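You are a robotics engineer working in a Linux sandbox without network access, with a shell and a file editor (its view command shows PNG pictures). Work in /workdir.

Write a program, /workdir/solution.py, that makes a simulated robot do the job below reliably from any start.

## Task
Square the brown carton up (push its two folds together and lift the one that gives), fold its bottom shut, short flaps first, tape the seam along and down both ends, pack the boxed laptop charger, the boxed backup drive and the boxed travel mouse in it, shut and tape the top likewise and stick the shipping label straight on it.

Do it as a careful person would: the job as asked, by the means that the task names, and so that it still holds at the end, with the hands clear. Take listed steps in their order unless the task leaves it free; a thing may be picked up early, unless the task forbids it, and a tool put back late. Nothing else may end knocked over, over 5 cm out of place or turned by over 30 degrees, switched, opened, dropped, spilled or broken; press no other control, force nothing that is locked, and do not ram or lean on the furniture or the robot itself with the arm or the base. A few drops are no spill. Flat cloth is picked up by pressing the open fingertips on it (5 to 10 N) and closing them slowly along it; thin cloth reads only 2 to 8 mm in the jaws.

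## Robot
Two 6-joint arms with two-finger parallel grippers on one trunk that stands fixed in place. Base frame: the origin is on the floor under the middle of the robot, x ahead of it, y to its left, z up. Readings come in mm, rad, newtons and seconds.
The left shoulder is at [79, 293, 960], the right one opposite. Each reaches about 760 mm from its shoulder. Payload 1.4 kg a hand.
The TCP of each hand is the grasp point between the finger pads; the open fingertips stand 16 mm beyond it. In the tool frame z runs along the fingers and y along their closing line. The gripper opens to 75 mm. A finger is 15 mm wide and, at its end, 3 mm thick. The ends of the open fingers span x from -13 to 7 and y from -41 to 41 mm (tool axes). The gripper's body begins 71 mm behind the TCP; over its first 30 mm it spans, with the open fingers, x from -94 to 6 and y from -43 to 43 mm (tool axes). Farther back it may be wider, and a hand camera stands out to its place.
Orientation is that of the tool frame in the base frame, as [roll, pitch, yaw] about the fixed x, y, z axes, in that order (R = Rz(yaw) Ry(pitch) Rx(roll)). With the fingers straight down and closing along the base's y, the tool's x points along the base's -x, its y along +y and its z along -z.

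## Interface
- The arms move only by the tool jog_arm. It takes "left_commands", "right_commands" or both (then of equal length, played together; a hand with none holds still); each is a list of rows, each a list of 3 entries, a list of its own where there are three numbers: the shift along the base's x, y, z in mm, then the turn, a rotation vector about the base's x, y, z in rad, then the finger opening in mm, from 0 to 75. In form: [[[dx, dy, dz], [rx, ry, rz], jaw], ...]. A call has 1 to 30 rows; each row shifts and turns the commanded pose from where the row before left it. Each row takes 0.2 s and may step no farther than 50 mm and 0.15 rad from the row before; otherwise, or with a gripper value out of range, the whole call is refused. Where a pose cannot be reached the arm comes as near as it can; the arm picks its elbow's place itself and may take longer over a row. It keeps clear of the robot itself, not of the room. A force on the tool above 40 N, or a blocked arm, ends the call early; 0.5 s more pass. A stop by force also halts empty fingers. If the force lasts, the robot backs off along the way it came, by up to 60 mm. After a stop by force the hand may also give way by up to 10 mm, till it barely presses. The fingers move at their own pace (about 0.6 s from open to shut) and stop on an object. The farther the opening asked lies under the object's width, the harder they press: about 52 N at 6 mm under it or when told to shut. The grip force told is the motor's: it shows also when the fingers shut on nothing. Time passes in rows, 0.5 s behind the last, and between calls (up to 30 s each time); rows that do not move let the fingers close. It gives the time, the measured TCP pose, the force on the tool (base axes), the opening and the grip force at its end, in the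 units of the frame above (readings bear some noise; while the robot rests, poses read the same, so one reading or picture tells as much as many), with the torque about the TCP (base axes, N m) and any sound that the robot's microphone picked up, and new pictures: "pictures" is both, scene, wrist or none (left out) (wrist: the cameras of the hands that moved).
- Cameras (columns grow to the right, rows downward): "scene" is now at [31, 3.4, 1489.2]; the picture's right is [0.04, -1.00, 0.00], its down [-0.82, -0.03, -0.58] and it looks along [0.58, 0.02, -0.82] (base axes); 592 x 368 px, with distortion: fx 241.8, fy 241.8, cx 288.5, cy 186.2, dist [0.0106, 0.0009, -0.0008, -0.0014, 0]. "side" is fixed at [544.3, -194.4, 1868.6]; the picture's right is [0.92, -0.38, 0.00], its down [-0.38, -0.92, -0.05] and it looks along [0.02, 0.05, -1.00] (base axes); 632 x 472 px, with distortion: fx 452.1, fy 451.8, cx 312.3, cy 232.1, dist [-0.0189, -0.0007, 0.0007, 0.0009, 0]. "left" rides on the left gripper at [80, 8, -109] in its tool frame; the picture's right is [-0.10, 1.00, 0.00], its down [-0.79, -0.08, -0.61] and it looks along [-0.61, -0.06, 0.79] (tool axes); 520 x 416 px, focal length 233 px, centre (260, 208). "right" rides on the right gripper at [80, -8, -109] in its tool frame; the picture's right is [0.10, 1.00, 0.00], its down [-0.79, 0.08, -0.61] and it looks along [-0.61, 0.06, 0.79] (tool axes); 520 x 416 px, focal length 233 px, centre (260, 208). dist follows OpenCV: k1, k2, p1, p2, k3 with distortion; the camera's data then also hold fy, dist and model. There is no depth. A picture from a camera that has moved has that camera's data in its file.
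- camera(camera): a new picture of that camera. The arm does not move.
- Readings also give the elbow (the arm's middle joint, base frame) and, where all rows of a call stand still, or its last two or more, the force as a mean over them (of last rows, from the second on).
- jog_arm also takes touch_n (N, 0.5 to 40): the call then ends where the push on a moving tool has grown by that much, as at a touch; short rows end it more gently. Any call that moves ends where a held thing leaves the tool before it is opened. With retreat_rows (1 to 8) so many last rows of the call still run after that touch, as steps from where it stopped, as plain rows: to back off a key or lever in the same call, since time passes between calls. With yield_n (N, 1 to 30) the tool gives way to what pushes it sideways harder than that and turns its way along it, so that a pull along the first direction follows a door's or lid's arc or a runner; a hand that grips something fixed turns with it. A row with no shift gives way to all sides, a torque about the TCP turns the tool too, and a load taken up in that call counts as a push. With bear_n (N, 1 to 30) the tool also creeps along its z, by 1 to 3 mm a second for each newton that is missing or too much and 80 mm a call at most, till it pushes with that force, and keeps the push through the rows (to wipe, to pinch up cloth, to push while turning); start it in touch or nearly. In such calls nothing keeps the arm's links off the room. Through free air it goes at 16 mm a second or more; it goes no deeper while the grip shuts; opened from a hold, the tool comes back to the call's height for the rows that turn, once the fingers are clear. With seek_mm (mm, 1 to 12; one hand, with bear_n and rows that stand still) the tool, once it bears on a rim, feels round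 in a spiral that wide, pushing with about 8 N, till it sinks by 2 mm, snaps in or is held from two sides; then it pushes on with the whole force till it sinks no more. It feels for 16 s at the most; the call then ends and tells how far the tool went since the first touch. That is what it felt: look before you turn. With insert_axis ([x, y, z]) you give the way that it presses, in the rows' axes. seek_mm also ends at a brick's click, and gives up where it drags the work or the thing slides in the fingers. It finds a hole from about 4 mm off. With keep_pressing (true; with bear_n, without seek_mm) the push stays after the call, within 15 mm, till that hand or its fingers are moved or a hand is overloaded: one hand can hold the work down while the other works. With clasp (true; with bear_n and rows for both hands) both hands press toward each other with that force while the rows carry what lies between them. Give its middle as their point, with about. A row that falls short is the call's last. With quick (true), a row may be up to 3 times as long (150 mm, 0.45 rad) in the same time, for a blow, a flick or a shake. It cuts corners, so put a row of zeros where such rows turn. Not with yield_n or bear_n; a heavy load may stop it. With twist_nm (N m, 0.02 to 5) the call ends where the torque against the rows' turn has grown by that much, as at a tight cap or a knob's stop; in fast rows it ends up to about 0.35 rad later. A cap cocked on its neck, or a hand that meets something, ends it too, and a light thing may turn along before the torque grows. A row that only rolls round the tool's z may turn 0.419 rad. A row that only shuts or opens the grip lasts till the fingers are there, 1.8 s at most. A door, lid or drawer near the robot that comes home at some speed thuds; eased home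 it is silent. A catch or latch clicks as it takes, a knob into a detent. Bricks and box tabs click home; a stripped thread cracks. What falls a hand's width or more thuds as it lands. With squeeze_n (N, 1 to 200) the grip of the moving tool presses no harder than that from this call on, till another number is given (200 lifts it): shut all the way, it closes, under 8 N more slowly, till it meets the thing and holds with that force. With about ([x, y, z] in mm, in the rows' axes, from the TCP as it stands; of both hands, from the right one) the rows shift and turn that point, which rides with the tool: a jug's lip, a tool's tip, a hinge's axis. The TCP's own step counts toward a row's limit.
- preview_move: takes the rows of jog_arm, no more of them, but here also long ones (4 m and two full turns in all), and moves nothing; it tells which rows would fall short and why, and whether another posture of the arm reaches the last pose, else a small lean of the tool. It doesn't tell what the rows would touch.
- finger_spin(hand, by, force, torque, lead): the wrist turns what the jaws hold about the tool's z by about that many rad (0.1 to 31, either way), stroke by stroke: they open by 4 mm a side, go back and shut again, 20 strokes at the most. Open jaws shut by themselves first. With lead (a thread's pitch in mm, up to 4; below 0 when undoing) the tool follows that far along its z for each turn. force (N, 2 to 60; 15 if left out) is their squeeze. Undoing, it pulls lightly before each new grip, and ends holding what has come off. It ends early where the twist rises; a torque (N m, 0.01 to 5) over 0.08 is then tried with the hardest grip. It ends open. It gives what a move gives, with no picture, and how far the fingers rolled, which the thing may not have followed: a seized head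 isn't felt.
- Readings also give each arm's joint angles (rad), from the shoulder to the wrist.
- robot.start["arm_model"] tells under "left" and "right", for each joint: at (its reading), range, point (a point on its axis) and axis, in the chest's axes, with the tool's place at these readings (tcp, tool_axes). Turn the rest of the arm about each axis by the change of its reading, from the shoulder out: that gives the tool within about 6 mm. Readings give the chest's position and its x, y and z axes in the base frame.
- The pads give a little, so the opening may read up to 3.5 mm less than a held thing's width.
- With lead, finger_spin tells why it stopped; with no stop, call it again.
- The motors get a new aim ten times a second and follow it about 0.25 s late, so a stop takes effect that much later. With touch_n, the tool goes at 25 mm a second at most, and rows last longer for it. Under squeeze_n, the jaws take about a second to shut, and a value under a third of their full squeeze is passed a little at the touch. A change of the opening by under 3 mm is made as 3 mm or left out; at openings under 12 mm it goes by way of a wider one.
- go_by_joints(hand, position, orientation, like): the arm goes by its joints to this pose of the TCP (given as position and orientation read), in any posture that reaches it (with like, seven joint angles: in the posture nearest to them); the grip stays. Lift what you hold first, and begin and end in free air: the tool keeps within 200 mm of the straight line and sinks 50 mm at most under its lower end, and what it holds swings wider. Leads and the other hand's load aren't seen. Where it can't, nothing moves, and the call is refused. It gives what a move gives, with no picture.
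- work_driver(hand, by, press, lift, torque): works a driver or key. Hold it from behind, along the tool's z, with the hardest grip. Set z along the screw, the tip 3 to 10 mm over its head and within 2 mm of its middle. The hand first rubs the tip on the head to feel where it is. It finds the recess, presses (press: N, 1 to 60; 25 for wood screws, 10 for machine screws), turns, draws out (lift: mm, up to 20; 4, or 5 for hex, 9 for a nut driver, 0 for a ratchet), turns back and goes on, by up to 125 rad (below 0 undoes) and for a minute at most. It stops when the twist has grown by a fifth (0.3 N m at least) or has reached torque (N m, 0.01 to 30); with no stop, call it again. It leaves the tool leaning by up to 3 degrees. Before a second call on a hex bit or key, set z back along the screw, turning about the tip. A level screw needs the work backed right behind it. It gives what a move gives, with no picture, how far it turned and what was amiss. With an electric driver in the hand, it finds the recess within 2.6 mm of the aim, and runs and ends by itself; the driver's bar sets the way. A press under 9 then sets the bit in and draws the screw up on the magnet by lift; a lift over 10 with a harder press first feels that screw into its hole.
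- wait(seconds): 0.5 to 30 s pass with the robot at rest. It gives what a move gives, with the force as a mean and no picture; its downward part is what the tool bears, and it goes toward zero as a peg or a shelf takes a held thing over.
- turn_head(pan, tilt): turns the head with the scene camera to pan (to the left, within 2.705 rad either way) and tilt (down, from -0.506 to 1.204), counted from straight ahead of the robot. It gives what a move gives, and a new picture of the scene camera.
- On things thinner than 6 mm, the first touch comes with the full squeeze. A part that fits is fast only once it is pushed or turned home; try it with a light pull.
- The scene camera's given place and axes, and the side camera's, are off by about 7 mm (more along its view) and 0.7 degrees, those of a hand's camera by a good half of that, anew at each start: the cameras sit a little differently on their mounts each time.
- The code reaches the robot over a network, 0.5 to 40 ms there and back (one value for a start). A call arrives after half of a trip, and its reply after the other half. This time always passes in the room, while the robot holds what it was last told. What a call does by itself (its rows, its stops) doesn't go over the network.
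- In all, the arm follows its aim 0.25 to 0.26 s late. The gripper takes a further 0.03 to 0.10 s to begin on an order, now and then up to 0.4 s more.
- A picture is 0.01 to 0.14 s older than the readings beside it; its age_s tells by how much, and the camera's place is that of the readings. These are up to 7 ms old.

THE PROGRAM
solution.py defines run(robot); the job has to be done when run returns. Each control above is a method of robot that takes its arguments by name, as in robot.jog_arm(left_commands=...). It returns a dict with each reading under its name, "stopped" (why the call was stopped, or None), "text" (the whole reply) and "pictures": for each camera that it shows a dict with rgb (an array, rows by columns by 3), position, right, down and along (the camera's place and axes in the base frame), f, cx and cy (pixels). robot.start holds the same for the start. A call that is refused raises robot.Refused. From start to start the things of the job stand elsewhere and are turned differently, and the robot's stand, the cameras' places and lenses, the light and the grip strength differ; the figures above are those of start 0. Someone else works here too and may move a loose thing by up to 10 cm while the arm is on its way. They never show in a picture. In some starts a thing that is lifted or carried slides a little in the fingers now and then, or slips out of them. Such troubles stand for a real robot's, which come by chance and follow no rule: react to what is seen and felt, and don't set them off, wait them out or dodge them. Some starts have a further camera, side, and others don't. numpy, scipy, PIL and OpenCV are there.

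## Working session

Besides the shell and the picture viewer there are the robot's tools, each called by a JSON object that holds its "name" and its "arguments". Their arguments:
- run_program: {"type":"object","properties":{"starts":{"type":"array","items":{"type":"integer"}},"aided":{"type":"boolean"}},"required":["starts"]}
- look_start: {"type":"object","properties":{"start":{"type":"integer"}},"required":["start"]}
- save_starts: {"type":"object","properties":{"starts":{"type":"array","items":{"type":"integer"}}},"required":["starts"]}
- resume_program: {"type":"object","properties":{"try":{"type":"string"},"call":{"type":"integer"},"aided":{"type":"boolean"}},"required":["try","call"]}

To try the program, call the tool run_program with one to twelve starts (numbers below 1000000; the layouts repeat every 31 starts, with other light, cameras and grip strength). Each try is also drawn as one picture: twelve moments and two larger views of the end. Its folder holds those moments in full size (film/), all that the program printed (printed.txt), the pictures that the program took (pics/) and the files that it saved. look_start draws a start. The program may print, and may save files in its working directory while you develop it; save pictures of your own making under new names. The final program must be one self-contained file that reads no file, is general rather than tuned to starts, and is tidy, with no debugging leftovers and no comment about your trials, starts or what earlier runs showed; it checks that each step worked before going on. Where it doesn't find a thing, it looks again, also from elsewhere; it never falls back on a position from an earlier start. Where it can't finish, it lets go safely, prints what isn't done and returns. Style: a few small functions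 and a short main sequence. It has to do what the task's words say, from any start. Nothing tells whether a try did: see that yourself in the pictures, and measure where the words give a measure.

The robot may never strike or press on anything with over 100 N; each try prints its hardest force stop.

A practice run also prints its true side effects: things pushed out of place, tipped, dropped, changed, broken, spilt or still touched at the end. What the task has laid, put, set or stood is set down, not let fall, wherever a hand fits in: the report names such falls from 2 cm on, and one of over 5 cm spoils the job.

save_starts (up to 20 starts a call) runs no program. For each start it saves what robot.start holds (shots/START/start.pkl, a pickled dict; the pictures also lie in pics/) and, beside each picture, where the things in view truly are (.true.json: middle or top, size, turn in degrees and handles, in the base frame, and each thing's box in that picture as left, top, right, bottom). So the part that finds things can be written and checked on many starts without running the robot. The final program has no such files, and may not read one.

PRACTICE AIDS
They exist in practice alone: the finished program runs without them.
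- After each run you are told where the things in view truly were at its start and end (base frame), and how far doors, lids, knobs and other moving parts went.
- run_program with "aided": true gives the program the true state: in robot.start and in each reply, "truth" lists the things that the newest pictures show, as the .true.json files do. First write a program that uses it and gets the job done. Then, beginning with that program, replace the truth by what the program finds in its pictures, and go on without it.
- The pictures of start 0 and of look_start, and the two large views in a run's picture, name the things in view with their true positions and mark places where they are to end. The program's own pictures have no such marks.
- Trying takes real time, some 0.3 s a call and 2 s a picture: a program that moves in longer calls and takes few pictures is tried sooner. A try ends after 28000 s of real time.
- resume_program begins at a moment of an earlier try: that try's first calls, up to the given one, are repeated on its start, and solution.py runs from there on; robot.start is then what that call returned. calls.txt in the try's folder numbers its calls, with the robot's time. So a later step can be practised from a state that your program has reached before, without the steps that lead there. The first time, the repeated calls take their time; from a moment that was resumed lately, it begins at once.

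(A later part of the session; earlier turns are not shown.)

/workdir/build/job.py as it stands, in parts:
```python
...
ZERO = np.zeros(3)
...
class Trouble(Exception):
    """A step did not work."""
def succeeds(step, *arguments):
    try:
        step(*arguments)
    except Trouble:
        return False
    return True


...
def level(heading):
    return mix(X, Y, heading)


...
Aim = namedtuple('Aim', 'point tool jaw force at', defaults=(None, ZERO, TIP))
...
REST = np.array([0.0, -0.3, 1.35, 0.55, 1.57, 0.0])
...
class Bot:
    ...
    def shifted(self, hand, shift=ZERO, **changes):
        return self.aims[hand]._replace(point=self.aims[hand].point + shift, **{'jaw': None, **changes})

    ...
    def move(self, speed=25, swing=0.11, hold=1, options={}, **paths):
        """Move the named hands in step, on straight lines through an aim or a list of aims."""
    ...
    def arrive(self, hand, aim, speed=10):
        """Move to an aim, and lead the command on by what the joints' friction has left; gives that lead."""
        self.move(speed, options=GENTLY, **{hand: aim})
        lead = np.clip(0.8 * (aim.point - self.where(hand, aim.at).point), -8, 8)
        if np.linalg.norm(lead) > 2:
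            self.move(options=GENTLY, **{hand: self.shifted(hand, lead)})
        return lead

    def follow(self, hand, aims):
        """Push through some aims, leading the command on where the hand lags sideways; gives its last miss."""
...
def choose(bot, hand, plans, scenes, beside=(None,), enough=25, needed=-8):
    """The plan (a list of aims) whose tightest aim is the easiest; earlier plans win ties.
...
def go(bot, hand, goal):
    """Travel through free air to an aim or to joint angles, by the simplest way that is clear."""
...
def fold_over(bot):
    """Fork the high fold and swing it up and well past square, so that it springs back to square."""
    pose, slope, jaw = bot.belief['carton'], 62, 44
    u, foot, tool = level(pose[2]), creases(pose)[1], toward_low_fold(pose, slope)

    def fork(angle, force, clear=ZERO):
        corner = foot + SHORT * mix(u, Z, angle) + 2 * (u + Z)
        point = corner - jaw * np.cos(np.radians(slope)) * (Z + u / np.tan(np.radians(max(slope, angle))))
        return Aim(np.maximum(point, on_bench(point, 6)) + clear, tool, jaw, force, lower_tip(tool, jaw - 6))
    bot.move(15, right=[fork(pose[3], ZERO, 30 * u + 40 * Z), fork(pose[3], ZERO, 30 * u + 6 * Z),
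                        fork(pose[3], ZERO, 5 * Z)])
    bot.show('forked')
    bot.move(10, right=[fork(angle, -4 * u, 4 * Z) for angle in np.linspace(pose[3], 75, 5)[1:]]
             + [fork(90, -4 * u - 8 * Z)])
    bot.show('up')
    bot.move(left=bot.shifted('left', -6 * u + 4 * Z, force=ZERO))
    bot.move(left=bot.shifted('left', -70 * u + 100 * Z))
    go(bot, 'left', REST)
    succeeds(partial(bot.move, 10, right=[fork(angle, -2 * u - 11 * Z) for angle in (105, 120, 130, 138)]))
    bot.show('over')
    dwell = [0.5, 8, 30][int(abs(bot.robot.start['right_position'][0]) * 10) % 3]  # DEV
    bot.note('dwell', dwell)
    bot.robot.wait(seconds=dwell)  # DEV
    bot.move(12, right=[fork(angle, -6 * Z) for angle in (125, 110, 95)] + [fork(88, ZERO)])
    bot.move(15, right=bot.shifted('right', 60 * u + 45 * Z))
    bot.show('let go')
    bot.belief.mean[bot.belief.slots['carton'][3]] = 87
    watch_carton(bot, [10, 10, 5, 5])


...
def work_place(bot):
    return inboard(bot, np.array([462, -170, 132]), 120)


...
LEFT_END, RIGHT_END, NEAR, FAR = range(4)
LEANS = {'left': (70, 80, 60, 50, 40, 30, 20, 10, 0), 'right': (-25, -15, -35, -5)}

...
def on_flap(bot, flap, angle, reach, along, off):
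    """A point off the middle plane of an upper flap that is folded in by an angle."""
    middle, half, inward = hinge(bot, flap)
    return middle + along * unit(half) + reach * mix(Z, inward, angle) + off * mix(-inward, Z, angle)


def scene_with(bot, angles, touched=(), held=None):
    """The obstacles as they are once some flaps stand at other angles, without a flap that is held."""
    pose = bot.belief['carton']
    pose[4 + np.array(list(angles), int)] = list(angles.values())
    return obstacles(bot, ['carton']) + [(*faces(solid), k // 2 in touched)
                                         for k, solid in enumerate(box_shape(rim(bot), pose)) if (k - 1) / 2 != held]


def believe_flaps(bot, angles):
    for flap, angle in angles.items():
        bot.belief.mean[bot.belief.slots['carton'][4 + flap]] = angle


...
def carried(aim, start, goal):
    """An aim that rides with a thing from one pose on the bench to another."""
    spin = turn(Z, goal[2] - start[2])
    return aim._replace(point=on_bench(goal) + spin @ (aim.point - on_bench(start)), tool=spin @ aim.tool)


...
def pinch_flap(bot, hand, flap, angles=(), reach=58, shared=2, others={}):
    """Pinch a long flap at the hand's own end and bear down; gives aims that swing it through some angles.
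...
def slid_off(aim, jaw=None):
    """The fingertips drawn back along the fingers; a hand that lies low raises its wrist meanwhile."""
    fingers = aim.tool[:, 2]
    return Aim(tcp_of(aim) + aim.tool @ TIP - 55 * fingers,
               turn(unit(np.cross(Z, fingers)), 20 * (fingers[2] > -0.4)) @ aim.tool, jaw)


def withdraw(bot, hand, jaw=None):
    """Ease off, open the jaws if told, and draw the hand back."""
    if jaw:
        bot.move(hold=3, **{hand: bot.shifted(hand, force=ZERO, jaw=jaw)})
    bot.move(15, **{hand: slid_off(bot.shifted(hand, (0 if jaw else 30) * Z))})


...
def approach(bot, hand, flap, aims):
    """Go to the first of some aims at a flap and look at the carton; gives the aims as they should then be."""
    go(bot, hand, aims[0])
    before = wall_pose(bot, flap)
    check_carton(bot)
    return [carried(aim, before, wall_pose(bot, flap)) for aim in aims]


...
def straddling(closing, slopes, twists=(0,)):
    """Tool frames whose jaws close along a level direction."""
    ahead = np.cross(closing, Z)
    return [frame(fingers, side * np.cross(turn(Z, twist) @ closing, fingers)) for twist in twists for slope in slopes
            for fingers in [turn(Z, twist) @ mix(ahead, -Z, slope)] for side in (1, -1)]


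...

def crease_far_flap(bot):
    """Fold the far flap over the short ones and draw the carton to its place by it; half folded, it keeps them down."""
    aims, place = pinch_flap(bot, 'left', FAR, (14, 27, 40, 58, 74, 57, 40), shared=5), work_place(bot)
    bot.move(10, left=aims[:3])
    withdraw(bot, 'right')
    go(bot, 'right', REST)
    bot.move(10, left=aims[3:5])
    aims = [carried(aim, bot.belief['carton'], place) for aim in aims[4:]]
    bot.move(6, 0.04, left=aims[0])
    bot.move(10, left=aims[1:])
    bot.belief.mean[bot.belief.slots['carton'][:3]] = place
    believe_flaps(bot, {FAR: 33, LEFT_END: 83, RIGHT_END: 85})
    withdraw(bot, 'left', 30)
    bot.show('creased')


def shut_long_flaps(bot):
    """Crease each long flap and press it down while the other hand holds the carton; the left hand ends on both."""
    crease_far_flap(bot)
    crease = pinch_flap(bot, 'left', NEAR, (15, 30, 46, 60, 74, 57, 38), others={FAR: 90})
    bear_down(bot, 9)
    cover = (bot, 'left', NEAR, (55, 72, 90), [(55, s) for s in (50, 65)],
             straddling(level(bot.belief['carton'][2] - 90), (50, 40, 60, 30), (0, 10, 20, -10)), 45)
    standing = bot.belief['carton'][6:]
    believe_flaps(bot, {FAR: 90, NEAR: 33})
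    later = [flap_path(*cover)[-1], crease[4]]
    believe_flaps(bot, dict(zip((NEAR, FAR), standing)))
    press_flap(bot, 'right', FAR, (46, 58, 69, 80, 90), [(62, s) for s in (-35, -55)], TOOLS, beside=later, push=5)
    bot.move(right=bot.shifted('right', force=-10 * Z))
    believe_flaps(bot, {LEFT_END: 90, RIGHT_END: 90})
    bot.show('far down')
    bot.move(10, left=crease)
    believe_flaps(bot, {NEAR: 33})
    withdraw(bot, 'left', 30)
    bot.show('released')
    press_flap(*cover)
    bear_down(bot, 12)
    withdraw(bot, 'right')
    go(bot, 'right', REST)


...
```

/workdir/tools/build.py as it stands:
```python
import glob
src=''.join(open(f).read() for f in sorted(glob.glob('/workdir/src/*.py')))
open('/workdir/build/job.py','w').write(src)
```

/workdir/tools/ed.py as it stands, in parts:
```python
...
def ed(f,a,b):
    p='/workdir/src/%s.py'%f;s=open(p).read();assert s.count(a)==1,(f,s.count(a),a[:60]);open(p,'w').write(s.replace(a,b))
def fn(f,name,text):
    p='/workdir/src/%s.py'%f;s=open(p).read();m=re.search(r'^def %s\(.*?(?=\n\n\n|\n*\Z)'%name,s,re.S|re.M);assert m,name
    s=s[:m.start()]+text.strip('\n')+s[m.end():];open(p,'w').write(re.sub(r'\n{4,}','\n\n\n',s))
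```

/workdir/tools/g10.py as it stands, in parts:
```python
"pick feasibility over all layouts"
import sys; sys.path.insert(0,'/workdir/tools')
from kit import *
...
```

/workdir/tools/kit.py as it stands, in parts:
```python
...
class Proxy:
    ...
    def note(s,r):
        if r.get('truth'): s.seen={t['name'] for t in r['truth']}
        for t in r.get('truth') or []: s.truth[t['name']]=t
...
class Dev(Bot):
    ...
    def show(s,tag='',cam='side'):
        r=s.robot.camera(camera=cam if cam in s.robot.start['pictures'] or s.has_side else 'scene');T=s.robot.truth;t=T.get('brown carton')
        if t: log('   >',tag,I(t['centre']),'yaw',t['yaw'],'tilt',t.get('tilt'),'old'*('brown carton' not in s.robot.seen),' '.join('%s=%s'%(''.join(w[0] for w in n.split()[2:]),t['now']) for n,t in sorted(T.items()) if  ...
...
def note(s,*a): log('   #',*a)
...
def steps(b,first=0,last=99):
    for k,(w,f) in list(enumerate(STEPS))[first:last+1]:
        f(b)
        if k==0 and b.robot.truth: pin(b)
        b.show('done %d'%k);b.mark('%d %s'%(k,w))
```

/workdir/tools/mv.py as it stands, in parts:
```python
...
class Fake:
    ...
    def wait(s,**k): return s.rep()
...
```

```bash
cd /workdir && cat src/70_pack.py src/72_label.py && cat tools/kit.py | head -150
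```

```text
# ---------------------------------------------------------------- packing

PACKING = {'charger': (1, 0), 'drive': (-1, 0), 'mouse': (-1, ITEMS['drive'][3])}
ROW, ITEM_SQUEEZE, OVER_FLAPS = 28.0, 18, 240.0
Grasp = namedtuple('Grasp', 'axes at')
Grasp.__doc__ = "The tool frame in an item's axes, and the middle of the item's top in the tool frame."


def item_grasps(pitches=(0,), tilts=(0,), twists=(0,), offsets=(0,)):
    """Grasps across an item's width, the straightest first."""
    ways = sorted(product(pitches, tilts, twists, offsets), key=lambda way: np.abs(way) @ [1, 5, 3, 2])
    return [Grasp(axes, offset * axes[0]) for pitch, tilt, twist, offset in ways for side in (1, -1)
            for axes in [turn(Z, twist) @ turn(X, tilt) @ frame(-Z, side * X) @ turn(Y, pitch)]]


GRASPS = {'right': item_grasps(), 'left': item_grasps(range(-40, 31, 10), (0, 10, -10), (0, 12, -12), (0, 24, -24))}


def item_path(name, pose, grasp, opened=True):
    """Aims from above down to the top of an item that lies at pose."""
    top, tool = on_bench(pose, ITEMS[name][3] + 3), turn(Z, pose[2]) @ grasp.axes
    jaw = min(75, ITEMS[name][2] + 16 + 30 * np.sqrt(1 - grasp.axes[1, 1] ** 2)) if opened else None
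    return [Aim(top + up * Z - back * tool[:, 2], tool, jaw, at=grasp.at) for up, back in ((30, 45), (20, 12), (0, 0))]


def item_bulk(name):
    """Points on an item's sides, about the middle of its top."""
    _, length, width, height = ITEMS[name]
    return np.array(list(product(np.linspace(-length, length, 5) / 2, (-width / 2, width / 2), (0, -height))))


def pick_path(bot, hand, name):
    return choose(bot, hand, (item_path(name, bot.belief[name], grasp) for grasp in GRASPS[hand]),
                  [obstacles(bot, [name])], enough=14, needed=5 if hand == 'right' else -3)


def pick_item(bot, hand, name):
    """Go over an item, look whether it is still there, and lift it; gives the grasp once the fingers have straightened it."""
    go(bot, other_hand(hand), REST)
    hover = pick_path(bot, hand, name)[0]
    grasp = Grasp(turn(Z, -bot.belief[name][2]) @ hover.tool, hover.at)
    go(bot, hand, hover)
    confirm(bot, name, hand)
    aims = item_path(name, bot.belief[name], grasp, False)
    bot.move(10, hold=0, **{hand: aims[1]})
    bot.arrive(hand, aims[2])
    if not -5 < bot.grip(hand, 0, ITEM_SQUEEZE) - ITEMS[name][2] < 8:
        raise Trouble(f'the {name} is not in the fingers')
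    bot.belief.drop(name)
    bot.loads[hand] = Load(1.5, grasp.at, item_bulk(name) @ grasp.axes + grasp.at)
    bot.move(15, **{hand: aims[1::-1]})
    return Grasp(frame(-Z, X) @ rot(np.arcsin(grasp.axes[2, 0]) * Y), grasp.at * [1, 0, 1])


def put_item(bot, hand, name, aims):
    """Carry an item along some aims, let it go at the last, and come back the same way."""
    go(bot, hand, aims[0])
    bot.move(15, hold=0, **{hand: aims[:-2]})
    lead = bot.arrive(hand, aims[-2])
    bot.move(6, hold=2, **{hand: aims[-1]._replace(point=aims[-1].point + lead)})
    bot.show('put ' + name)
    if bot.gap(hand) < ITEMS[name][2] - 5:
        raise Trouble(f'the {name} has slipped from the fingers')
    bot.grip(hand, ITEMS[name][2] + 5)
    bot.loads[hand] = Load()
    bot.move(18, **{hand: aims[-2::-1]})


def hand_over(bot, name):
    """Set an item down with the left hand where the right one can take it."""
    grasp, walls = pick_item(bot, 'left', name), obstacles(bot)

    def room(spot):
        outline = on_bench(spot, ITEMS[name][3]) + item_bulk(name) @ turn(Z, spot[2]).T
        yield min((outline @ bot.edge[0] - bot.edge[1]).min(), clearance(outline, walls))
        for hand, grasps in (('left', [grasp]), ('right', GRASPS['right'])):
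            yield max(min(ease(hand, aim, 75, walls) for aim in item_path(name, spot, g)[::2]) for g in grasps)
    spots = sorted(product(range(300, 501, 20), range(-40, 161, 20), range(0, 360, 15)),
                   key=lambda spot: np.linalg.norm(np.subtract(spot, (340, 60, 140))))
    spot, least = best_of(spots, room, 18)
    bot.note('spot', spot, least)
    put_item(bot, 'left', name, item_path(name, spot, grasp, False))
    bot.belief.set(name, spot, [5, 5, 4], SOUGHT[name][0])


def stow_path(bot, name):
    """Aims from over the flaps down to an item's place in the carton; the hand's body stays near the middle."""
    (origin, u, v), (row, under) = placed(bot.belief['carton']), PACKING[name]
    heights = [*np.linspace(OVER_FLAPS, 85 + under / 2, 7), 2 * BOARD + under + ITEMS[name][3] + 11]
    return [Aim(origin - 4 * u + np.interp(height, [105, 180], [row * ROW, 0]) * v + height * Z,
                turn(u, np.interp(height, [105, OVER_FLAPS], [row * 15, -16])) @ frame(-Z, u), at=ZERO)
            for height in heights]


def pack(bot, name):
    if not succeeds(pick_path, bot, 'right', name):
        hand_over(bot, name)
    pick_item(bot, 'right', name)
    go(bot, 'right', stow_path(bot, name)[0])
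    glance(bot, ['scene', 'right'], 'carton', [4, 4, 2, 1, 3, 3, 3, 3])
    put_item(bot, 'right', name, stow_path(bot, name))


def pack_all(bot):
    for name in PACKING:
        persist(bot, name, HANDS, pack, name)
    watch_carton(bot, [8, 8, 4, 1, 4, 4, 4, 4])


# ---------------------------------------------------------------- the label

LABEL_LONG, LABEL_WIDE, FEEDER_TOP, OFF_SEAM = 114.0, 76.0, 75.0, 18.0


def label_aim(point, heading, slope, grasp, jaw=None, along=2.0):
    """The hand on the end of a label that points along a heading and down; a place along the label is at point."""
    return Aim(point, reaching(heading, slope) @ grasp, jaw, at=along * grasp[2])


def peel_path(bot, grasp):
    origin, _, v = placed(bot.belief['feeder'])
    end, heading = origin - LABEL_LONG / 2 * v + FEEDER_TOP * Z, heading_of(v)
    return [label_aim(end + out * v + up * Z, heading, 20, grasp, jaw) for out, up, jaw in
            ((-56, 20, 30), (0, 0, 30), (-20, 6, 0), (-80, 46, 0), (-90, 110, 0))]


def on_top(bot, along, across, up=0.0):
    """A point over the shut carton, measured from the middle of the label's place."""
    origin, u, v = placed(bot.belief['carton'])
    return origin + along * u + (OFF_SEAM + across) * v + (UPRIGHT + BOARD / 2 + up) * Z


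def lay_path(bot, grasp):
    """Aims that touch the label's free end down, and then draw the open fingers off it."""
    heading = bot.belief['carton'][2] - 180
    return [label_aim(on_top(bot, back - LABEL_LONG / 2, 0, up), heading, slope, grasp, jaw, LABEL_LONG + 2)
            for back, up, slope, jaw in ((0, 50, 25, 0), (0, 8, 25, 0), (0, 0, 15, 0), (40, 8, 15, 12), (70, 50, 25, 12))]


def label_grasp(bot):
    grasps = [turn(Z, roll) @ turn(Y, lean) for lean in (0, 12, -12, 24, -24, 36, -36) for roll in (90, -90)]
    walls = obstacles(bot, touched=['feeder', 'carton'])
    aims = choose(bot, 'left', (peel_path(bot, grasp) + lay_path(bot, grasp) for grasp in grasps), [walls], enough=12)
    return reaching(bot.belief['feeder'][2] + 90, 20).T @ aims[0].tool


def take_label(bot):
    """Pinch the end of the label that overhangs the feeder, and draw it off; gives the grasp."""
    go(bot, 'right', REST)
    look_at(bot, 'left', on_bench(bot.belief['feeder'], FEEDER_TOP))
    confirm(bot, 'feeder', 'left')
    grasp = label_grasp(bot)
    go(bot, 'left', peel_path(bot, grasp)[0])
    glance(bot, ['scene', 'left'], 'feeder', [3, 3, 2])
    aims = peel_path(bot, grasp)
    lead = bot.arrive('left', aims[1])
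    bot.show('at label', 'left')
    bot.grip('left', 0)
    bot.move(5, left=aims[2]._replace(point=aims[2].point + lead))
    bot.move(8, left=aims[3:])
    outline = list(product((-LABEL_WIDE / 2, LABEL_WIDE / 2), (-10, 10), np.linspace(0, LABEL_LONG, 4)))
    bot.loads['left'] = Load(bulk=np.array(outline)[:, [1, 0, 2]] @ grasp)
    bot.show('label')
    return grasp


def dab(bot, aim):
    bot.move(15, hold=0, right=[aim._replace(point=aim.point + up * Z) for up in (10, 3)])
    bot.move(right=aim._replace(force=-12 * Z))
    bot.move(hold=0, right=aim._replace(point=aim.point + 10 * Z))


def stick_label(bot, grasp):
    """Lay the label along the seam, pin its free end, let go, and press it on all over."""
    go(bot, 'left', lay_path(bot, grasp)[0])
    glance(bot, CAMERAS, 'carton', [4, 4, 2, 0.3, 1, 1, 1, 1])
    aims, along = lay_path(bot, grasp), level(bot.belief['carton'][2])
    pin = choose(bot, 'right', ([Aim(on_top(bot, -38, 0, up), tool, 0) for up in (45, 12, 0)] for tool in TOOLS
                                if tool[2, 2] < -0.7 and -0.2 < along @ tool[:, 2] < 0.3),
                 [obstacles(bot, touched=['carton'])], aims[2:3], 20)
    bot.move(10, left=aims[1])
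    bot.arrive('left', aims[2], 8)
    bot.loads['left'] = Load()
    go(bot, 'right', pin[0])
    bot.move(8, right=pin[1:])
    bot.move(right=bot.shifted('right', force=-8 * Z))
    bot.show('pinned', 'left')
    bot.grip('left', 12)
    bot.move(8, left=aims[3:])
    bot.show('laid', 'left')
    go(bot, 'left', REST)
    bot.move(right=pin[0])
    spots = [(place, across) for place in (-19, 0, 19) for across in (0, 14, 28, -14, -28)]
    aims = choose(bot, 'right', ([Aim(on_top(bot, *spot), tool, 54) for spot in spots]
                                 for tool in straddling(along, (80, 70, 60))), [obstacles(bot, ['carton'])])
    go(bot, 'right', aims[0]._replace(point=aims[0].point + 45 * Z))
    for aim in aims:
        dab(bot, aim)
    withdraw(bot, 'right')
    go(bot, 'right', REST)


def label_carton(bot):
    stick_label(bot, persist(bot, 'feeder', ['left'], take_label))
"dev harness: logging, truth, checkpoints"
import sys,os,glob,pickle,time,traceback
sys.path[:0]=['/workdir/build']
import job
from job import *
np.set_printoptions(precision=1,suppress=True,linewidth=200)
def log(*a):
    with open('log.txt','a') as f: print(*a,file=f)
I=lambda v:np.round(v).astype(int)
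class Proxy:
    def __init__(s,robot): s.r=robot;s.start=robot.start;s.Refused=robot.Refused;s.said=set();s.calls=0;s.truth={};s.seen=set();s.note(robot.start)
    def note(s,r):
        if r.get('truth'): s.seen={t['name'] for t in r['truth']}
        for t in r.get('truth') or []: s.truth[t['name']]=t
    def __getattr__(s,n):
        def f(**k):
            r=getattr(s.r,n)(**k);s.calls+=1;s.note(r)
            for l in r.get('text','').split('\n'):
                if any(w in l.lower() for w in('sound','heard','microphone')) and l.strip()!='heard: rip': log('   ~',l[:150])
                elif n=='jog_arm' and not re.match(r'(time|left_|right_|chest|head pan|heard|$)',l) and l[:40] not in s.said: s.said.add(l[:40]);log('   ?',l[:500])
            return r
        return f
class Dev(Bot):
    heard=[]
    def play(s,stages,hold,**k):
        steps=stages[0]
        try: Bot.play(s,stages,hold,**k)
        except Trouble as e: log('  TROUBLE',str(e)[:100],[l[:400] for l in s.reply['text'].split('\n') if 'reach' in l],[I(s.where(h).point) for h in steps]);raise
        fr=[f for f in traceback.extract_stack() if f.name not in('play','move','travel','grip')][-1]
        for h in steps if fr.name not in('to','roll_over') else ():
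            a=s.aims[h];w=s.where(h,a.at);q,m=inverse(h,tcp_of(a),a.tool)
            log('%s:%d'%(fr.name[:9],fr.lineno),'%.0f'%s.reply['time'],h[0],I(w.point),'e',I(w.point-a.point),I(np.degrees(rotvec(w.tool@a.tool.T))),'F',I(s.force(h)),'g%.0f'%s.gap(h),'!!%d'%m if m<3 else '')
    def miss(s):
        T=s.robot.truth;w=[T.get('brown carton '+n) for n in('left wall','right wall')]
        if None in w or not w[0]['name'] in s.robot.seen or not w[1]['name'] in s.robot.seen: return ''
        a,c=[np.array(x['centre']) for x in w];p=s.belief['carton'];e=p[:2]-(a+c)[:2]/2
        return 'ERR along %.1f across %.1f yaw %.1f'%(e@level(p[2])[:2],e@level(p[2]-90)[:2],wrap(p[2]-heading_of(a-c),180))
    def errs(s): return errs(s.belief,{k:v for k,v in s.robot.truth.items()})
    def snap(s,c):
        v=Bot.snap(s,c);return v
    def mark(s,name):
        s.reply=s.robot.wait(seconds=0.5);d={k:v for k,v in s.__dict__.items() if k not in('robot','reply')}
        pickle.dump((d,s.robot.calls,s.robot.truth,[s.reply[h+'_position'] for h in HANDS]),open('mark_%.1f.pkl'%s.reply['time'],'wb'));log('MARK',name,'call',s.robot.calls,'t',s.reply['time'])
    def show(s,tag='',cam='side'):
        r=s.robot.camera(camera=cam if cam in s.robot.start['pictures'] or s.has_side else 'scene');T=s.robot.truth;t=T.get('brown carton')
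        if t: log('   >',tag,I(t['centre']),'yaw',t['yaw'],'tilt',t.get('tilt'),'old'*('brown carton' not in s.robot.seen),' '.join('%s=%s'%(''.join(w[0] for w in n.split()[2:]),t['now']) for n,t in sorted(T.items()) if 'now' in t and n in s.robot.seen and 'back wall' not in n and 'right wall' not in n and abs(t['now'])>1.5),[n for n in s.robot.seen if 'tape' in n and n!='red tape gun'] or '')
def begin(robot):
    p=Proxy(robot);st=robot.start
    if st['time']>0:
        found=[]
        for f in sorted(glob.glob('/workdir/runs/*/mark_*.pkl'))[::-1]:
            dt=abs(float(f.split('mark_')[1][:-4])-st['time'])
            if dt<.35:
                d,n,T,pos=pickle.load(open(f,'rb'));found.append((dt+max(np.abs(np.array(x)-st[h+'_position']).max() for h,x in zip(HANDS,pos)),len(found),f,d,n,T))
        if found and min(found)[0]<3:
            e,_,f,d,n,T=min(found)
            if e>.4:log('state mismatch',e,f)
            b=Dev.__new__(Dev);b.__dict__.update(d);b.loads={h:Load(*l) for h,l in b.loads.items()};b.__dict__.setdefault('homes',{});b.robot=p;b.reply=st;p.calls=n;p.truth={**T,**p.truth};return b
        raise SystemExit('NO STATE %s %s %s'%(st['time'],st['left_position'],st['right_position']))
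    b=Dev(p);b.has_side='side' in st['pictures'];return b
def describe(tool):
    heading, slope = heading_of(tool[:, 2]), np.degrees(np.arcsin(-tool[2, 2]))
    return round(heading), round(slope), round(heading_of((reaching(heading, slope).T @ tool)[:, 0]))
job.describe=describe;BOT=[];_refine=job.refine
def logged_refine(belief,views,reaches,names=None,rough=False):
    r=_refine(belief,views,reaches,names,rough)
    if BOT and not rough:
        f=sys._getframe(1);n=f.f_locals.get('name','carton');who=f.f_code.co_name
        if who=='survey': log('   # fits',{k:round(float(v),2) for k,v in r.items()})
        else: log('   # fit',who,n,'%.2f'%r[n],belief[n],BOT[0].miss() if n=='carton' and len(belief[n])==8 else '')
    return r
job.refine=logged_refine
def note(s,*a): log('   #',*a)
Dev.note=note
def truths(T):
    o={}
    for n,k in(('charger','boxed laptop charger'),('drive','boxed backup drive'),('mouse','boxed travel mouse'),('feeder','shipping label'),('carton','brown carton')):
        if k in T:o[n]=np.r_[T[k]['centre'][:2],T[k]['yaw']]
    if 'red tape gun' in T:t=T['red tape gun'];o['gun']=np.r_[(t['centre']+38.5*level(t['yaw'])+9.5*level(t['yaw']+90))[:2],t['yaw']]
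    return o
def errs(belief,T):
    s=''
    for n,t in truths(T).items():
        if n in belief.slots:
            e=belief[n][:3]-t;e[2]=wrap(e[2],360 if n in('gun','feeder') else 180);s+=' %s %s'%(n[:2],e)
    return s
def pin(b):
    "shift the belief's gauge onto the truth (dev only)"
    T=truths(b.robot.truth);d=np.mean([T[n][:2]-b.belief[n][:2] for n in ITEMS],0);B=b.belief
    for n in B.slots:B.mean[B.slots[n][6:8] if n in HANDS else B.slots[n][:2]]+=d
    log('pinned',d,errs(B,b.robot.truth))

def guard(f):
    def run(robot):
        b=begin(robot);BOT[:]=[b]
        try: f(b)
        except Exception as e:
            fr=traceback.extract_tb(e.__traceback__);log('FAILED',repr(e)[:150],[(x.name,x.lineno) for x in fr[2:8]]);b.show()
    return run
class DryRobot:
    "kinematic stand-in: goes exactly where it is told"
    Refused=RuntimeError
    def __init__(s,b): s.b=b;s.truth={};s.seen=set();s.calls=0;s.t=0;s.start=dict(pictures={})
    def reply(s,**k):
        r=dict(time=s.t,stopped=None,text='')
        for h in HANDS:
            p,R=s.b.sent[h];r.update({h+'_position':p,h+'_orientation':Rotation.from_matrix(R).as_euler('xyz'),h+'_joint angles':np.insert(inverse(h,p,R)[0],2,0),h+'_finger_gap':max(s.b.jaws[h],s.gap),h+'_contact_force':ZERO})
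        return r
    gap=2.5
    def jog_arm(s,**k): s.t+=.5+.2*len(k.get('left_commands',k.get('right_commands')));return s.reply()
    wait=reply
def dry(run,name=-1):
    "state of a checkpoint with a kinematic robot; pictures are skipped"
    f=sorted(glob.glob('/workdir/runs/%s*/mark_*.pkl'%run),key=lambda f:float(f.split('mark_')[1][:-4]))[name];d,n,T,pos=pickle.load(open(f,'rb'))
    b=Dev.__new__(Dev);b.__dict__.update(d);b.loads={h:Load(*l) for h,l in b.loads.items()};b.robot=DryRobot(b);b.robot.truth=T;b.reply=b.robot.reply();b.show=b.mark=lambda *a:None;b.snap=lambda c:None;b.miss=lambda:''
    BOT[:]=[];job.refine=lambda bel,v,r,names=None,rough=False:dict.fromkeys(bel.shapes,.6)
    os.chdir('/tmp');open('log.txt','w');return b
def why(hand,aim,jaw,walls,other=None):
    c,room=job.balls(hand,aim,jaw);R=job.RADII;o=[(2*room,'room%s'%I(np.degrees(inverse(hand,tcp_of(aim),aim.tool)[0])))]
    nm=lambda i:str(I(job.HAND_BALLS[i,:3])) if i<len(job.HAND_BALLS) else 'arm%d'%(i-len(job.HAND_BALLS))
    for k,(n,off,t) in enumerate(walls+job.FURNITURE):
        g=(c@n.T-off).max(1)-R;g=(g+2)/job.FROM_TIP if t else g;o.append((g.min(),'%s~w%d%s'%(nm(g.argmin()),k-len(walls),'t'*int(t))))
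    if other is not None:
        G=cdist(c,other[0])-job.BERTHS-job.BERTHS[:,None];i,j=np.unravel_index(G.argmin(),G.shape);o.append((G.min(),nm(i)+'~other'+nm(j)))
    return min(o)
def explain(limit=8):
    "make choose print what binds"
    old=job.choose
    def choose(bot,hand,plans,scenes,beside=(None,),enough=25,needed=0):
        p=old(bot,hand,plans,scenes,beside,enough,-99);mate=other_hand(hand);jaw=bot.jaws[hand];r=[]
        for k,(a,w,o) in enumerate(zip(p,cycle(scenes),cycle(beside))):
            jaw=jaw if a.jaw is None else a.jaw;e=why(hand,a,jaw,w,o and job.balls(mate,o,bot.jaws[mate] if o.jaw is None else o.jaw))
            if e[0]<limit:r.append('%d:%.0f %s'%(k,*e))
        print('  ',traceback.extract_stack()[-2].name,hand,describe(p[-1].tool),r);return p
    job.choose=choose

def steps(b,first=0,last=99):
    for k,(w,f) in list(enumerate(STEPS))[first:last+1]:
        f(b)
        if k==0 and b.robot.truth: pin(b)
        b.show('done %d'%k);b.mark('%d %s'%(k,w))
```

```bash
cd /workdir && cat tools/ed.py && cat tools/sol tools/sm && cat > /tmp/e1.py <<'EOF'
import sys; sys.path.insert(0,'/workdir/tools')
from ed import *
fn('64_flaps','withdraw','''def withdraw(bot, hand, jaw=None):
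    """Ease off, open the jaws if told or else lift them, and draw the hand back."""
    lift = (0 if jaw else 15) * Z
    bot.move(8, hold=3 if jaw else 1, **{hand: bot.shifted(hand, lift, force=ZERO, jaw=jaw)})
    bot.move(15, **{hand: slid_off(bot.shifted(hand, lift))})
''')
fn('64_flaps','crease_far_flap','''def set_crease(bot, flap, aims):
    """Hold a pinched long flap right in till its crease has set, and let it go half folded."""
    bot.move(6, 0.04, hold=35, left=aims[0])
    bot.show('held')
    bot.move(10, left=aims[1:])
    believe_flaps(bot, {flap: 45})
    withdraw(bot, 'left', 30)
    bot.show('creased')


def crease_far_flap(bot):
    """Fold the far flap over the short ones and draw the carton to its place by it; half folded, it keeps them down."""
    aims, place = pinch_flap(bot, 'left', FAR, CREASING, shared=5), work_place(bot)
    bot.move(10, left=aims[:3])
    withdraw(bot, 'right')
    go(bot, 'right', REST)
    bot.move(10, left=aims[3:5])
    set_crease(bot, FAR, [carried(aim, bot.belief['carton'], place) for aim in aims[4:]])
    bot.belief.mean[bot.belief.slots['carton'][:3]] = place
    believe_flaps(bot, {LEFT_END: 85, RIGHT_END: 85})


def crease_near_flap(bot):
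    aims = pinch_flap(bot, 'left', NEAR, CREASING)
    bot.move(10, left=aims[:5])
    set_crease(bot, NEAR, aims[4:])


def press_long_flaps(bot):
    """Press both half-folded long flaps down at once, with a fingertip on each."""
    pose, angles = bot.belief['carton'], (45, 45, 45, 56, 68, 80, 90)

    def path(tool, place):
        for angle, lift in zip(angles, (45, 12, 0, 0, 0, 0, 0)):
            near, far = (on_flap(bot, flap, angle, 55, place, 2) for flap in (NEAR, FAR))
            yield Aim((near + far) / 2 + lift * Z, tool, min(75, np.linalg.norm(near - far)), (45 - angle) / 3.5 * Z)
    tools = straddling(level(pose[2] - 90), (50, 40, 60, 30), (0, 10, 20, -10))
    aims = choose(bot, 'left', (list(path(tool, place)) for tool in tools for place in (50, 65)),
                  [scene_with(bot, {NEAR: angle, FAR: angle}, range(4)) for angle in angles], enough=12)
    believe_flaps(bot, {NEAR: 45, FAR: 45})
    aims = approach(bot, 'left', NEAR, aims)
    bot.arrive('left', aims[1])
    miss = bot.follow('left', aims[2:])
    bot.note('pressed', miss)
    if np.linalg.norm(miss) > 18:
        raise Trouble('the long flaps do not go down')
    believe_flaps(bot, dict.fromkeys(range(4), 90))
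''')
fn('64_flaps','shut_long_flaps','''def shut_long_flaps(bot):
    """Crease each long flap, then press both down; the left hand ends on them."""
    crease_far_flap(bot)
    crease_near_flap(bot)
    press_long_flaps(bot)
''')
ed('64_flaps',"LEANS = {","CREASING = (14, 27, 40, 58, 76, 60, 46)\nLEANS = {")
ed('62_square','''    succeeds(partial(bot.move, 10, right=[fork(angle, -2 * u - 11 * Z) for angle in (105, 120, 130, 138)]))
    bot.show('over')
    dwell = [0.5, 8, 30][int(abs(bot.robot.start['right_position'][0]) * 10) % 3]  # DEV
    bot.note('dwell', dwell)
    bot.robot.wait(seconds=dwell)  # DEV
''','''    succeeds(partial(bot.move, 10, hold=8, right=[fork(angle, -2 * u - 11 * Z) for angle in (105, 120, 130, 138)]))
    bot.show('over')
''')
EOF
python3 /tmp/e1.py && python3 tools/build.py && ls runs | tail -30 | tr '\n' ' ' && grep -h MARK runs/113_start14/log.txt runs/113_start0/log.txt runs/113_start12/log.txt runs/113_start25/log.txt runs/113_start28/log.txt | cut -c1-70
```

```text
"ed('45_plan', old, new): exact replacement;  fn('45_plan', name, text): replace a top-level function"
import re
def ed(f,a,b):
    p='/workdir/src/%s.py'%f;s=open(p).read();assert s.count(a)==1,(f,s.count(a),a[:60]);open(p,'w').write(s.replace(a,b))
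def fn(f,name,text):
    p='/workdir/src/%s.py'%f;s=open(p).read();m=re.search(r'^def %s\(.*?(?=\n\n\n|\n*\Z)'%name,s,re.S|re.M);assert m,name
    s=s[:m.start()]+text.strip('\n')+s[m.end():];open(p,'w').write(re.sub(r'\n{4,}','\n\n\n',s))
#!/bin/bash
# tools/sol < body  -> solution.py
cd /workdir; { echo "import sys; sys.path.insert(0,'/workdir/tools')"; echo "from kit import *"; echo "@guard"; echo "def run(b):"; sed 's/^/    /'; } > solution.py; python3 tools/build.py; python3 -m py_compile solution.py build/job.py
#!/bin/bash
# summary of a batch: tools/sm 107 [regex]
for d in /workdir/runs/$1_*; do echo "== $(basename $d) $(grep MARK $d/log.txt | tail -1 | cut -c6-)"; grep -E "${2:-FAILED|RETRY|TROUBLE}" $d/log.txt | sed -E 's/ +/ /g; s/\[ /[/g; s/\.0([], ])/\1/g' | cut -c1-${3:-230}; done
110_start17 110_start19 110_start3 110_start30 110_start5 110_start6 110_start9 111_start17 112_start0 112_start1 112_start13 112_start17 112_start22 112_start25 112_start28 112_start3 112_start5 112_start8 113_start0 113_start12 113_start13 113_start14 113_start17 113_start25 113_start28 113_start3 113_start5 113_start8 114_start14 115_start14 MARK 0 find the things call 42 t 109.6
MARK 1 square the carton up call 114 t 239.0
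MARK 2 stand it bottom up call 135 t 283.3
MARK 3 fold the short bottom flaps call 192 t 362.2
MARK 4 fold the long bottom flaps call 250 t 448.6
MARK 5 tape the bottom call 348 t 596.6
MARK 0 find the things call 42 t 110.8
MARK 1 square the carton up call 134 t 299.0
MARK 2 stand it bottom up call 155 t 345.2
MARK 3 fold the short bottom flaps call 211 t 424.0
MARK 4 fold the long bottom flaps call 268 t 511.6
MARK 0 find the things call 42 t 109.0
MARK 1 square the carton up call 124 t 248.9
MARK 2 stand it bottom up call 145 t 294.0
MARK 3 fold the short bottom flaps call 201 t 371.3
MARK 0 find the things call 42 t 108.6
MARK 1 square the carton up call 124 t 278.1
MARK 2 stand it bottom up call 145 t 324.1
MARK 3 fold the short bottom flaps call 201 t 401.1
MARK 4 fold the long bottom flaps call 259 t 486.1
MARK 0 find the things call 42 t 108.7
MARK 1 square the carton up call 155 t 318.7
MARK 2 stand it bottom up call 176 t 363.4
MARK 3 fold the short bottom flaps call 232 t 441.9
MARK 4 fold the long bottom flaps call 290 t 528.5
MARK 5 tape the bottom call 388 t 677.3
MARK lying call 427 t 737.9
MARK 6 turn the carton over call 448 t 777.9
MARK 7 pack it call 572 t 1001.7
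MARK 8 fold the short top flaps call 628 t 1079.4
MARK 9 fold the long top flaps call 684 t 1160.8
MARK 10 tape the top call 781 t 1305.9
MARK 11 stick the label on call 864 t 1425.3
MARK 12 put the tape gun back call 882 t 1454.3
```

```bash
cd /workdir && tools/sol <<'EOF'
steps(b,4,6)
EOF
echo ok
```

```text
ok
```

{"name": "resume_program", "arguments": {"try": "113_start12", "call": 201, "aided": true}}

```text
start 12: the program ran to its end; ended at 696 s after 203 calls; force stops 0; side effects: none; picture: runs/116_start12/film.png
truly, at the start (base frame, mm): brown carton middle [476.0, -158.0, 742.0], turned -77.0 degrees; boxed laptop charger middle [404.0, 138.0, 757.0], turned -96.0 degrees; brown carton inside top [437.0, -167.0, 818.0], turned -77.0 degrees; boxed backup drive middle [529.0, 126.0, 752.0], turned 94.0 degrees; boxed travel mouse middle [494.0, 333.0, 758.0], turned 24.0 degrees; shipping label middle [664.0, 144.0, 815.0], turned -99.0 degrees; brown carton left bottom flap middle [391.0, -146.0, 748.0], turned to 0.0 degrees (shut 90.0, open 0.0); brown carton front bottom flap middle [394.0, -176.0, 742.0], turned to 0.0 degrees (shut 90.0, open 0.0); brown carton left wall middle [469.0, -129.0, 748.0], turned to 2.0 degrees (shut 90.0, open 0.0); brown carton back bottom flap middle [427.0, -323.0, 751.0], turned to 0.0 degrees (shut 90.0, open 0.0); brown carton back wall middle [509.0, -304.0, 751.0], turned to 178.0 degrees (shut 90.0, open 0.0); brown carton left top flap middle [547.0, -111.0, 748.0], turned to 0.0 degrees (shut 90.0, open 0.0); brown carton front top flap middle [558.0, -140.0, 742.0], turned to 0.0 degrees (shut 90.0, open 0.0); brown carton back top flap middle [591.0, -286.0, 751.0],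 turned to 0.0 degrees (shut 90.0, open 0.0); label feeder middle [689.0, 140.0, 777.0], turned -99.0 degrees; red tape gun middle [515.0, -484.0, 769.0], turned -5.0 degrees
truly, at the end (base frame, mm): brown carton middle [513.0, -114.0, 787.0], turned -46.0 degrees; boxed laptop charger middle [404.0, 138.0, 757.0], turned -96.0 degrees; brown carton inside top [458.0, -168.0, 748.0], turned -46.0 degrees; boxed backup drive middle [529.0, 126.0, 752.0], turned 94.0 degrees; boxed travel mouse middle [494.0, 333.0, 758.0], turned 24.0 degrees; shipping label middle [664.0, 144.0, 815.0], turned -99.0 degrees; brown carton left top flap middle [383.0, -91.0, 867.0], turned to 0.0 degrees (shut 90.0, open 0.0); brown carton back top flap middle [403.0, -221.0, 871.0], turned to 1.1 degrees (shut 90.0, open 0.0); brown carton front top flap middle [515.0, -112.0, 871.0], turned to -5.0 degrees (shut 90.0, open 0.0); brown carton right top flap middle [533.0, -244.0, 867.0], turned to -0.0 degrees (shut 90.0, open 0.0); brown carton left wall middle [383.0, -91.0, 787.0], turned to 89.9 degrees (shut 90.0, open 0.0); brown carton back wall middle [403.0, -221.0, 787.0], turned to 90.1 degrees (shut 90.0, open 0.0); brown carton left bottom flap middle [410.0, -119.0, 746.0], turned to 89.9 degrees (shut 90.0, open 0.0); brown carton right wall middle [532.0, -244.0, 787.0], turned to 89.9 degrees (shut 90.0, open 0.0); brown carton back bottom flap middle [430.0, -195.0, 742.0], turned to 90.2 degrees (shut 90.0, open 0.0); brown carton front bottom flap middle [486.0, -141.0, 742.0], turned to 90.2 degrees (shut 90.0, open 0.0)
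truly, parts that move: brown carton left bottom flap turns from 90 (shut) to 0 (open) degrees: 0 at the start, 0 to 90 on the way, 89.9 at the end; brown carton front bottom flap turns from 90 (shut) to 0 (open) degrees: 0 at the start, -6.8 to 90.3 on the way, 90.2 at the end; brown carton left wall turns from 90 (shut) to 0 (open) degrees: 2 at the start, 2 to 135 on the way, 89.9 at the end; brown carton back bottom flap turns from 90 (shut) to 0 (open) degrees: 0 at the start, -24 to 90.3 on the way, 90.2 at the end; brown carton back wall turns from 90 (shut) to 0 (open) degrees: 178 at the start, 45 to 178 on the way, 90.1 at the end; brown carton left top flap turns from 90 (shut) to 0 (open) degrees: 0 at the start, 0 to 0 on the way, 0 at the end; brown carton front top flap turns from 90 (shut) to 0 (open) degrees: 0 at the start, -27.8 to 5.3 on the way, -5 at the end; brown carton back top flap turns from 90 (shut) to 0 (open) degrees: 0 at the start, 0 to 1.9 on the way, 1.1 at the end
```

```bash
cd /workdir && sed -E 's/ +/ /g; s/\[ /[/g' runs/116_start12/log.txt | awk '/MARK 4/{exit} {print}' | cut -c1-150; sed -E 's/ +/ /g' runs/116_start12/log.txt | grep -E "done 5|fit watch|RETRY|TROUBLE" | cut -c1-200
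```

```text
 # ease left -7 (-52, 20, -8)
 ? left joints allow a turn about the tool's z of: [2.094, -1.92]
go:896 375 l [440 -28 979] e [-4 1 -7] [1 1 1] F [0 0 0] g30 
 # fit glance carton 0.48 [469.3 -187.9 131.2 -2.4 77.8 92. -1.5 -8.3] ERR along -2.9 across -3.4 yaw 0.1
pinch_fla:1448 378 l [474 -69 962] e [-5 2 -3] [1 1 -1] F [-1 1 0] g30 
pinch_fla:1449 380 l [476 -69 962] e [-3 2 -2] [1 0 0] F [-2 2 1] g2 
pinch_fla:1451 381 l [476 -68 961] e [-3 3 -3] [1 0 0] F [0 2 7] g2 
crease_fa:1585 383 l [446 -98 957] e [1 2 6] [-4 2 3] F [-2 8 12] g6 
 ? right joints allow a turn about the tool's z of: [2.618, -1.571]
withdraw:1465 384 r [492 -231 917] e [5 -5 -1] [-1 -1 1] F [0 -1 -1] g75 
withdraw:1466 386 r [450 -213 980] e [2 -2 -5] [0 0 0] F [1 1 0] g75 
go:896 390 r [441 -299 1335] e [1 0 -3] [-1 1 0] F [-1 -1 -2] g75 
crease_fa:1588 392 l [429 -113 921] e [-2 0 0] [-1 1 0] F [-1 0 5] g2 
set_creas:1574 401 l [420 -99 921] e [-2 -3 0] [-1 0 -1] F [1 -2 2] g2 
 > held [403 -223 864] yaw -49.0 tilt 90 bbf=75.6 lbf=88.2 lw=87.5 rbf=89.3 
set_creas:1576 402 l [431 -85 945] e [-2 1 -2] [0 0 0] F [0 0 2] g2 
withdraw:1465 404 l [430 -84 941] e [-3 1 -6] [1 1 0] F [0 0 -1] g29 
withdraw:1466 405 l [401 -68 956] e [0 -1 -3] [0 -1 0] F [1 1 -2] g29 
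 > creased [405 -219 861] yaw -48.0 tilt 90 bbf=40.5 lbf=83.5 lw=87.7 rbf=88.3 
 # ease left 3 (-48, 10, 2)
go:895 408 l [313 -120 1052] e [0 2 -5] [2 0 0] F [1 -2 0] g29 
go:896 410 l [299 -109 977] e [-3 1 1] [1 0 0] F [0 0 1] g29 
 # fit glance carton 0.61 [462.2 -172.8 132.4 -1.8 83. 83.3 -1.6 40.5] 
pinch_fla:1448 412 l [343 -160 965] e [-3 1 0] [0 0 0] F [-2 1 0] g29 
pinch_fla:1449 414 l [344 -159 965] e [-2 2 0] [0 0 0] F [-1 1 1] g2 
pinch_fla:1451 415 l [343 -161 967] e [-2 0 2] [0 0 0] F [-1 3 4] g2 
crease_ne:1596 419 l [389 -121 923] e [1 1 2] [1 -2 1] F [0 0 4] g2 
set_creas:1574 427 l [389 -121 922] e [0 1 1] [1 -2 1] F [0 0 3] g2 
 > held [407 -221 862] yaw -48.0 tilt 90 bbf=34.3 fbf=74.1 lbf=88.9 lw=88.9 rbf=88.4 
set_creas:1576 429 l [374 -132 945] e [-3 0 -2] [-1 1 0] F [0 0 2] g2 
withdraw:1465 430 l [374 -131 939] e [-4 1 -8] [1 1 0] F [0 0 -1] g29 
withdraw:1466 432 l [354 -101 952] e [-3 -2 -2] [0 0 -1] F [0 0 0] g29 
 > creased [402 -222 861] yaw -49.0 tilt 90 bbf=34.3 fbf=40.4 lbf=86.3 lw=89.6 rbf=85.6 
 # ease left 12 (-48, 50, 0)
go:895 435 l [377 -105 1135] e [0 -4 1] [-1 0 0] F [-1 0 0] g29 
go:896 438 l [427 -139 995] e [-2 -3 3] [-1 0 0] F [-2 4 -1] g75 
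 # fit glance carton 0.53 [460.2 -176.3 131.3 -1.4 81.8 76.9 41.4 34. ] ERR along -3.0 across -3.0 yaw -0.1
arrive:680 440 l [427 -137 957] e [-1 2 -2] [0 0 1] F [0 0 1] g75 
arrive:683 441 l [428 -142 963] e [0 -1 2] [0 0 0] F [-2 1 0] g75 
follow:690 442 l [429 -142 949] e [1 -3 2] [0 0 0] F [0 -2 4] g75 
follow:690 443 l [427 -140 938] e [0 -2 -2] [0 0 0] F [1 -1 7] g65 
follow:690 444 l [427 -140 929] e [0 -3 0] [0 -1 0] F [1 -1 9] g53 
follow:690 445 l [429 -137 919] e [1 -1 0] [0 -1 0] F [0 1 11] g46 
follow:690 446 l [427 -137 912] e [0 0 3] [0 -1 0] F [-1 2 18] g42 
 # pressed [-0.5 1.8 3.2]
 > done 4 [403 -222 861] yaw -49.0 tilt 90 bbf=90.3 fbf=90.3 lbf=90.0 lw=89.9 rbf=90.0 
 # fit watch carton 0.74 [ 462. -174.7 131.4 0.1 78.5 80.4 90.4 90.1] ERR along -2.8 across -2.5 yaw -0.2
 > done 5 [ 405 -222 861] yaw -48.0 tilt 90 bbf=90.3 btf=1.9 fbf=90.2 lbf=90.0 lw=89.9 rbf=90.0 
 # fit watch carton 0.47 [ 462.4 -170.2 133.8] 
 # fit watch carton 0.62 [ 456. -170.8 133.8 0.9 0.6 0.6 1.3 -2.8] ERR along -1.4 across -3.4 yaw -0.5
```

```bash
cd /workdir && grep -h "# fit" runs/11[03]_*/log.txt | grep carton | awk '{print $3, $5}' | sort | awk '{a[$1]=a[$1]" "$2} END{for(k in a){n=split(a[k],v," "); s=""; for(i=1;i<=14&&i<=n;i++) s=s" "v[i]; print k, n, s, "median", v[int(n/2)]}}'; grep -h "# fit" runs/11[03]_*/log.txt | grep carton | awk '$5<0.3' | sed -E 's/ +/ /g' | cut -c1-140 | head -20
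```

```text
watch 84  0.10 0.35 0.36 0.41 0.42 0.42 0.43 0.44 0.47 0.50 0.51 0.52 0.52 0.54 median 0.64
{'mat': 20  'carton': 'carton': 'carton': 'carton': 'carton': 'carton': 'carton': 'carton': 'carton': 'carton': 'carton': 'carton': 'carton': 'carton': median 'carton':
glance 313  0.04 0.04 0.18 0.19 0.19 0.20 0.21 0.21 0.22 0.22 0.23 0.23 0.24 0.24 median 0.45
slide_flat 49  0.43 0.45 0.46 0.48 0.49 0.63 0.71 0.72 0.72 0.75 0.76 0.76 0.77 0.77 median 0.80
confirm 69  0.22 0.26 0.26 0.27 0.27 0.29 0.30 0.30 0.31 0.33 0.36 0.36 0.37 0.37 median 0.62
 # fits {'mat': 0.64, 'carton': 0.61, 'gun': 0.62, 'feeder': 0.2, 'charger': 0.73, 'drive': 0.57, 'mouse': 0.57}
 # fit confirm carton 0.26 [ 446.3 -150.5 -97. ] 
 # fit glance carton 0.25 [ 474.5 -192.2 131.2 -16.6 0.3 -3. -8.1 -3.8] ERR along -0.8 across -3.3 yaw 0.0
 # fit glance carton 0.04 [ 451.9 -168.9 133.3 -4.5 90. 90. 31.9 90. ] ERR along -14.9 across 56.0 yaw 25.8
 # fits {'mat': 0.67, 'carton': 0.64, 'gun': 0.59, 'feeder': 0.31, 'charger': 0.68, 'drive': 0.59, 'mouse': 0.62}
 # fit confirm carton 0.27 [ 485.9 -133.3 -106.6] 
 # fit glance carton 0.29 [ 457.6 -175. 130.7 4.7 -4.2 1.3 -6.9 -6.5] 
 # fits {'mat': 0.62, 'carton': 0.6, 'gun': 0.62, 'feeder': 0.3, 'charger': 0.61, 'drive': 0.49, 'mouse': 0.67}
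 # fit glance carton 0.24 [ 473.8 -191.2 131. -12.9 -2. -0.9 -8.2 -5.1] ERR along -3.3 across -1.8 yaw -0.0
 # fit glance carton 0.24 [ 452.7 -179.9 130.4 3.7 -4.5 1.2 -6.7 -7.8] ERR along -2.3 across -1.0 yaw 0.2
 # fits {'mat': 0.7, 'carton': 0.62, 'gun': 0.63, 'feeder': 0.21, 'charger': 0.59, 'drive': 0.5, 'mouse': 0.63}
 # fits {'mat': 0.52, 'carton': 0.59, 'gun': 0.56, 'feeder': 0.21, 'charger': 0.7, 'drive': 0.4, 'mouse': 0.57}
 # fit glance carton 0.28 [ 472.5 -188.9 131. -12.9 1.1 -1.7 -8. -5.9] ERR along -0.4 across -5.6 yaw -0.4
 # fit glance carton 0.28 [ 462.8 -173.1 132. 3.7 -2.8 -0.5 1. -4.1] ERR along -0.8 across -3.0 yaw -0.7
 # fit glance carton 0.28 [ 462.9 -172.2 132.9 4.1 -0.3 1.8 5.8 -6.4] ERR along -0.2 across -4.4 yaw -0.2
 # fit glance carton 0.26 [ 459.4 -172.8 131.3 1.9 0.5 0.2 -10.9 -6.3] ERR along 2.1 across -4.3 yaw -0.4
 # fit glance carton 0.29 [ 459.8 -172.9 131.1 3. 85.6 88.6 -1.7 -4.8] ERR along 1.7 across -4.1 yaw -0.3
 # fits {'mat': 0.73, 'carton': 0.61, 'gun': 0.63, 'feeder': 0.28, 'charger': 0.7, 'drive': 0.43, 'mouse': 0.61}
 # fit confirm carton 0.22 [ 459.6 -104.4 -93.3] 
 # fit glance carton 0.19 [ 472. -188.5 130.8 -17.2 0.6 -3. -8.8 -4.8] ERR along 0.1 across 1.4 yaw 0.5
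```

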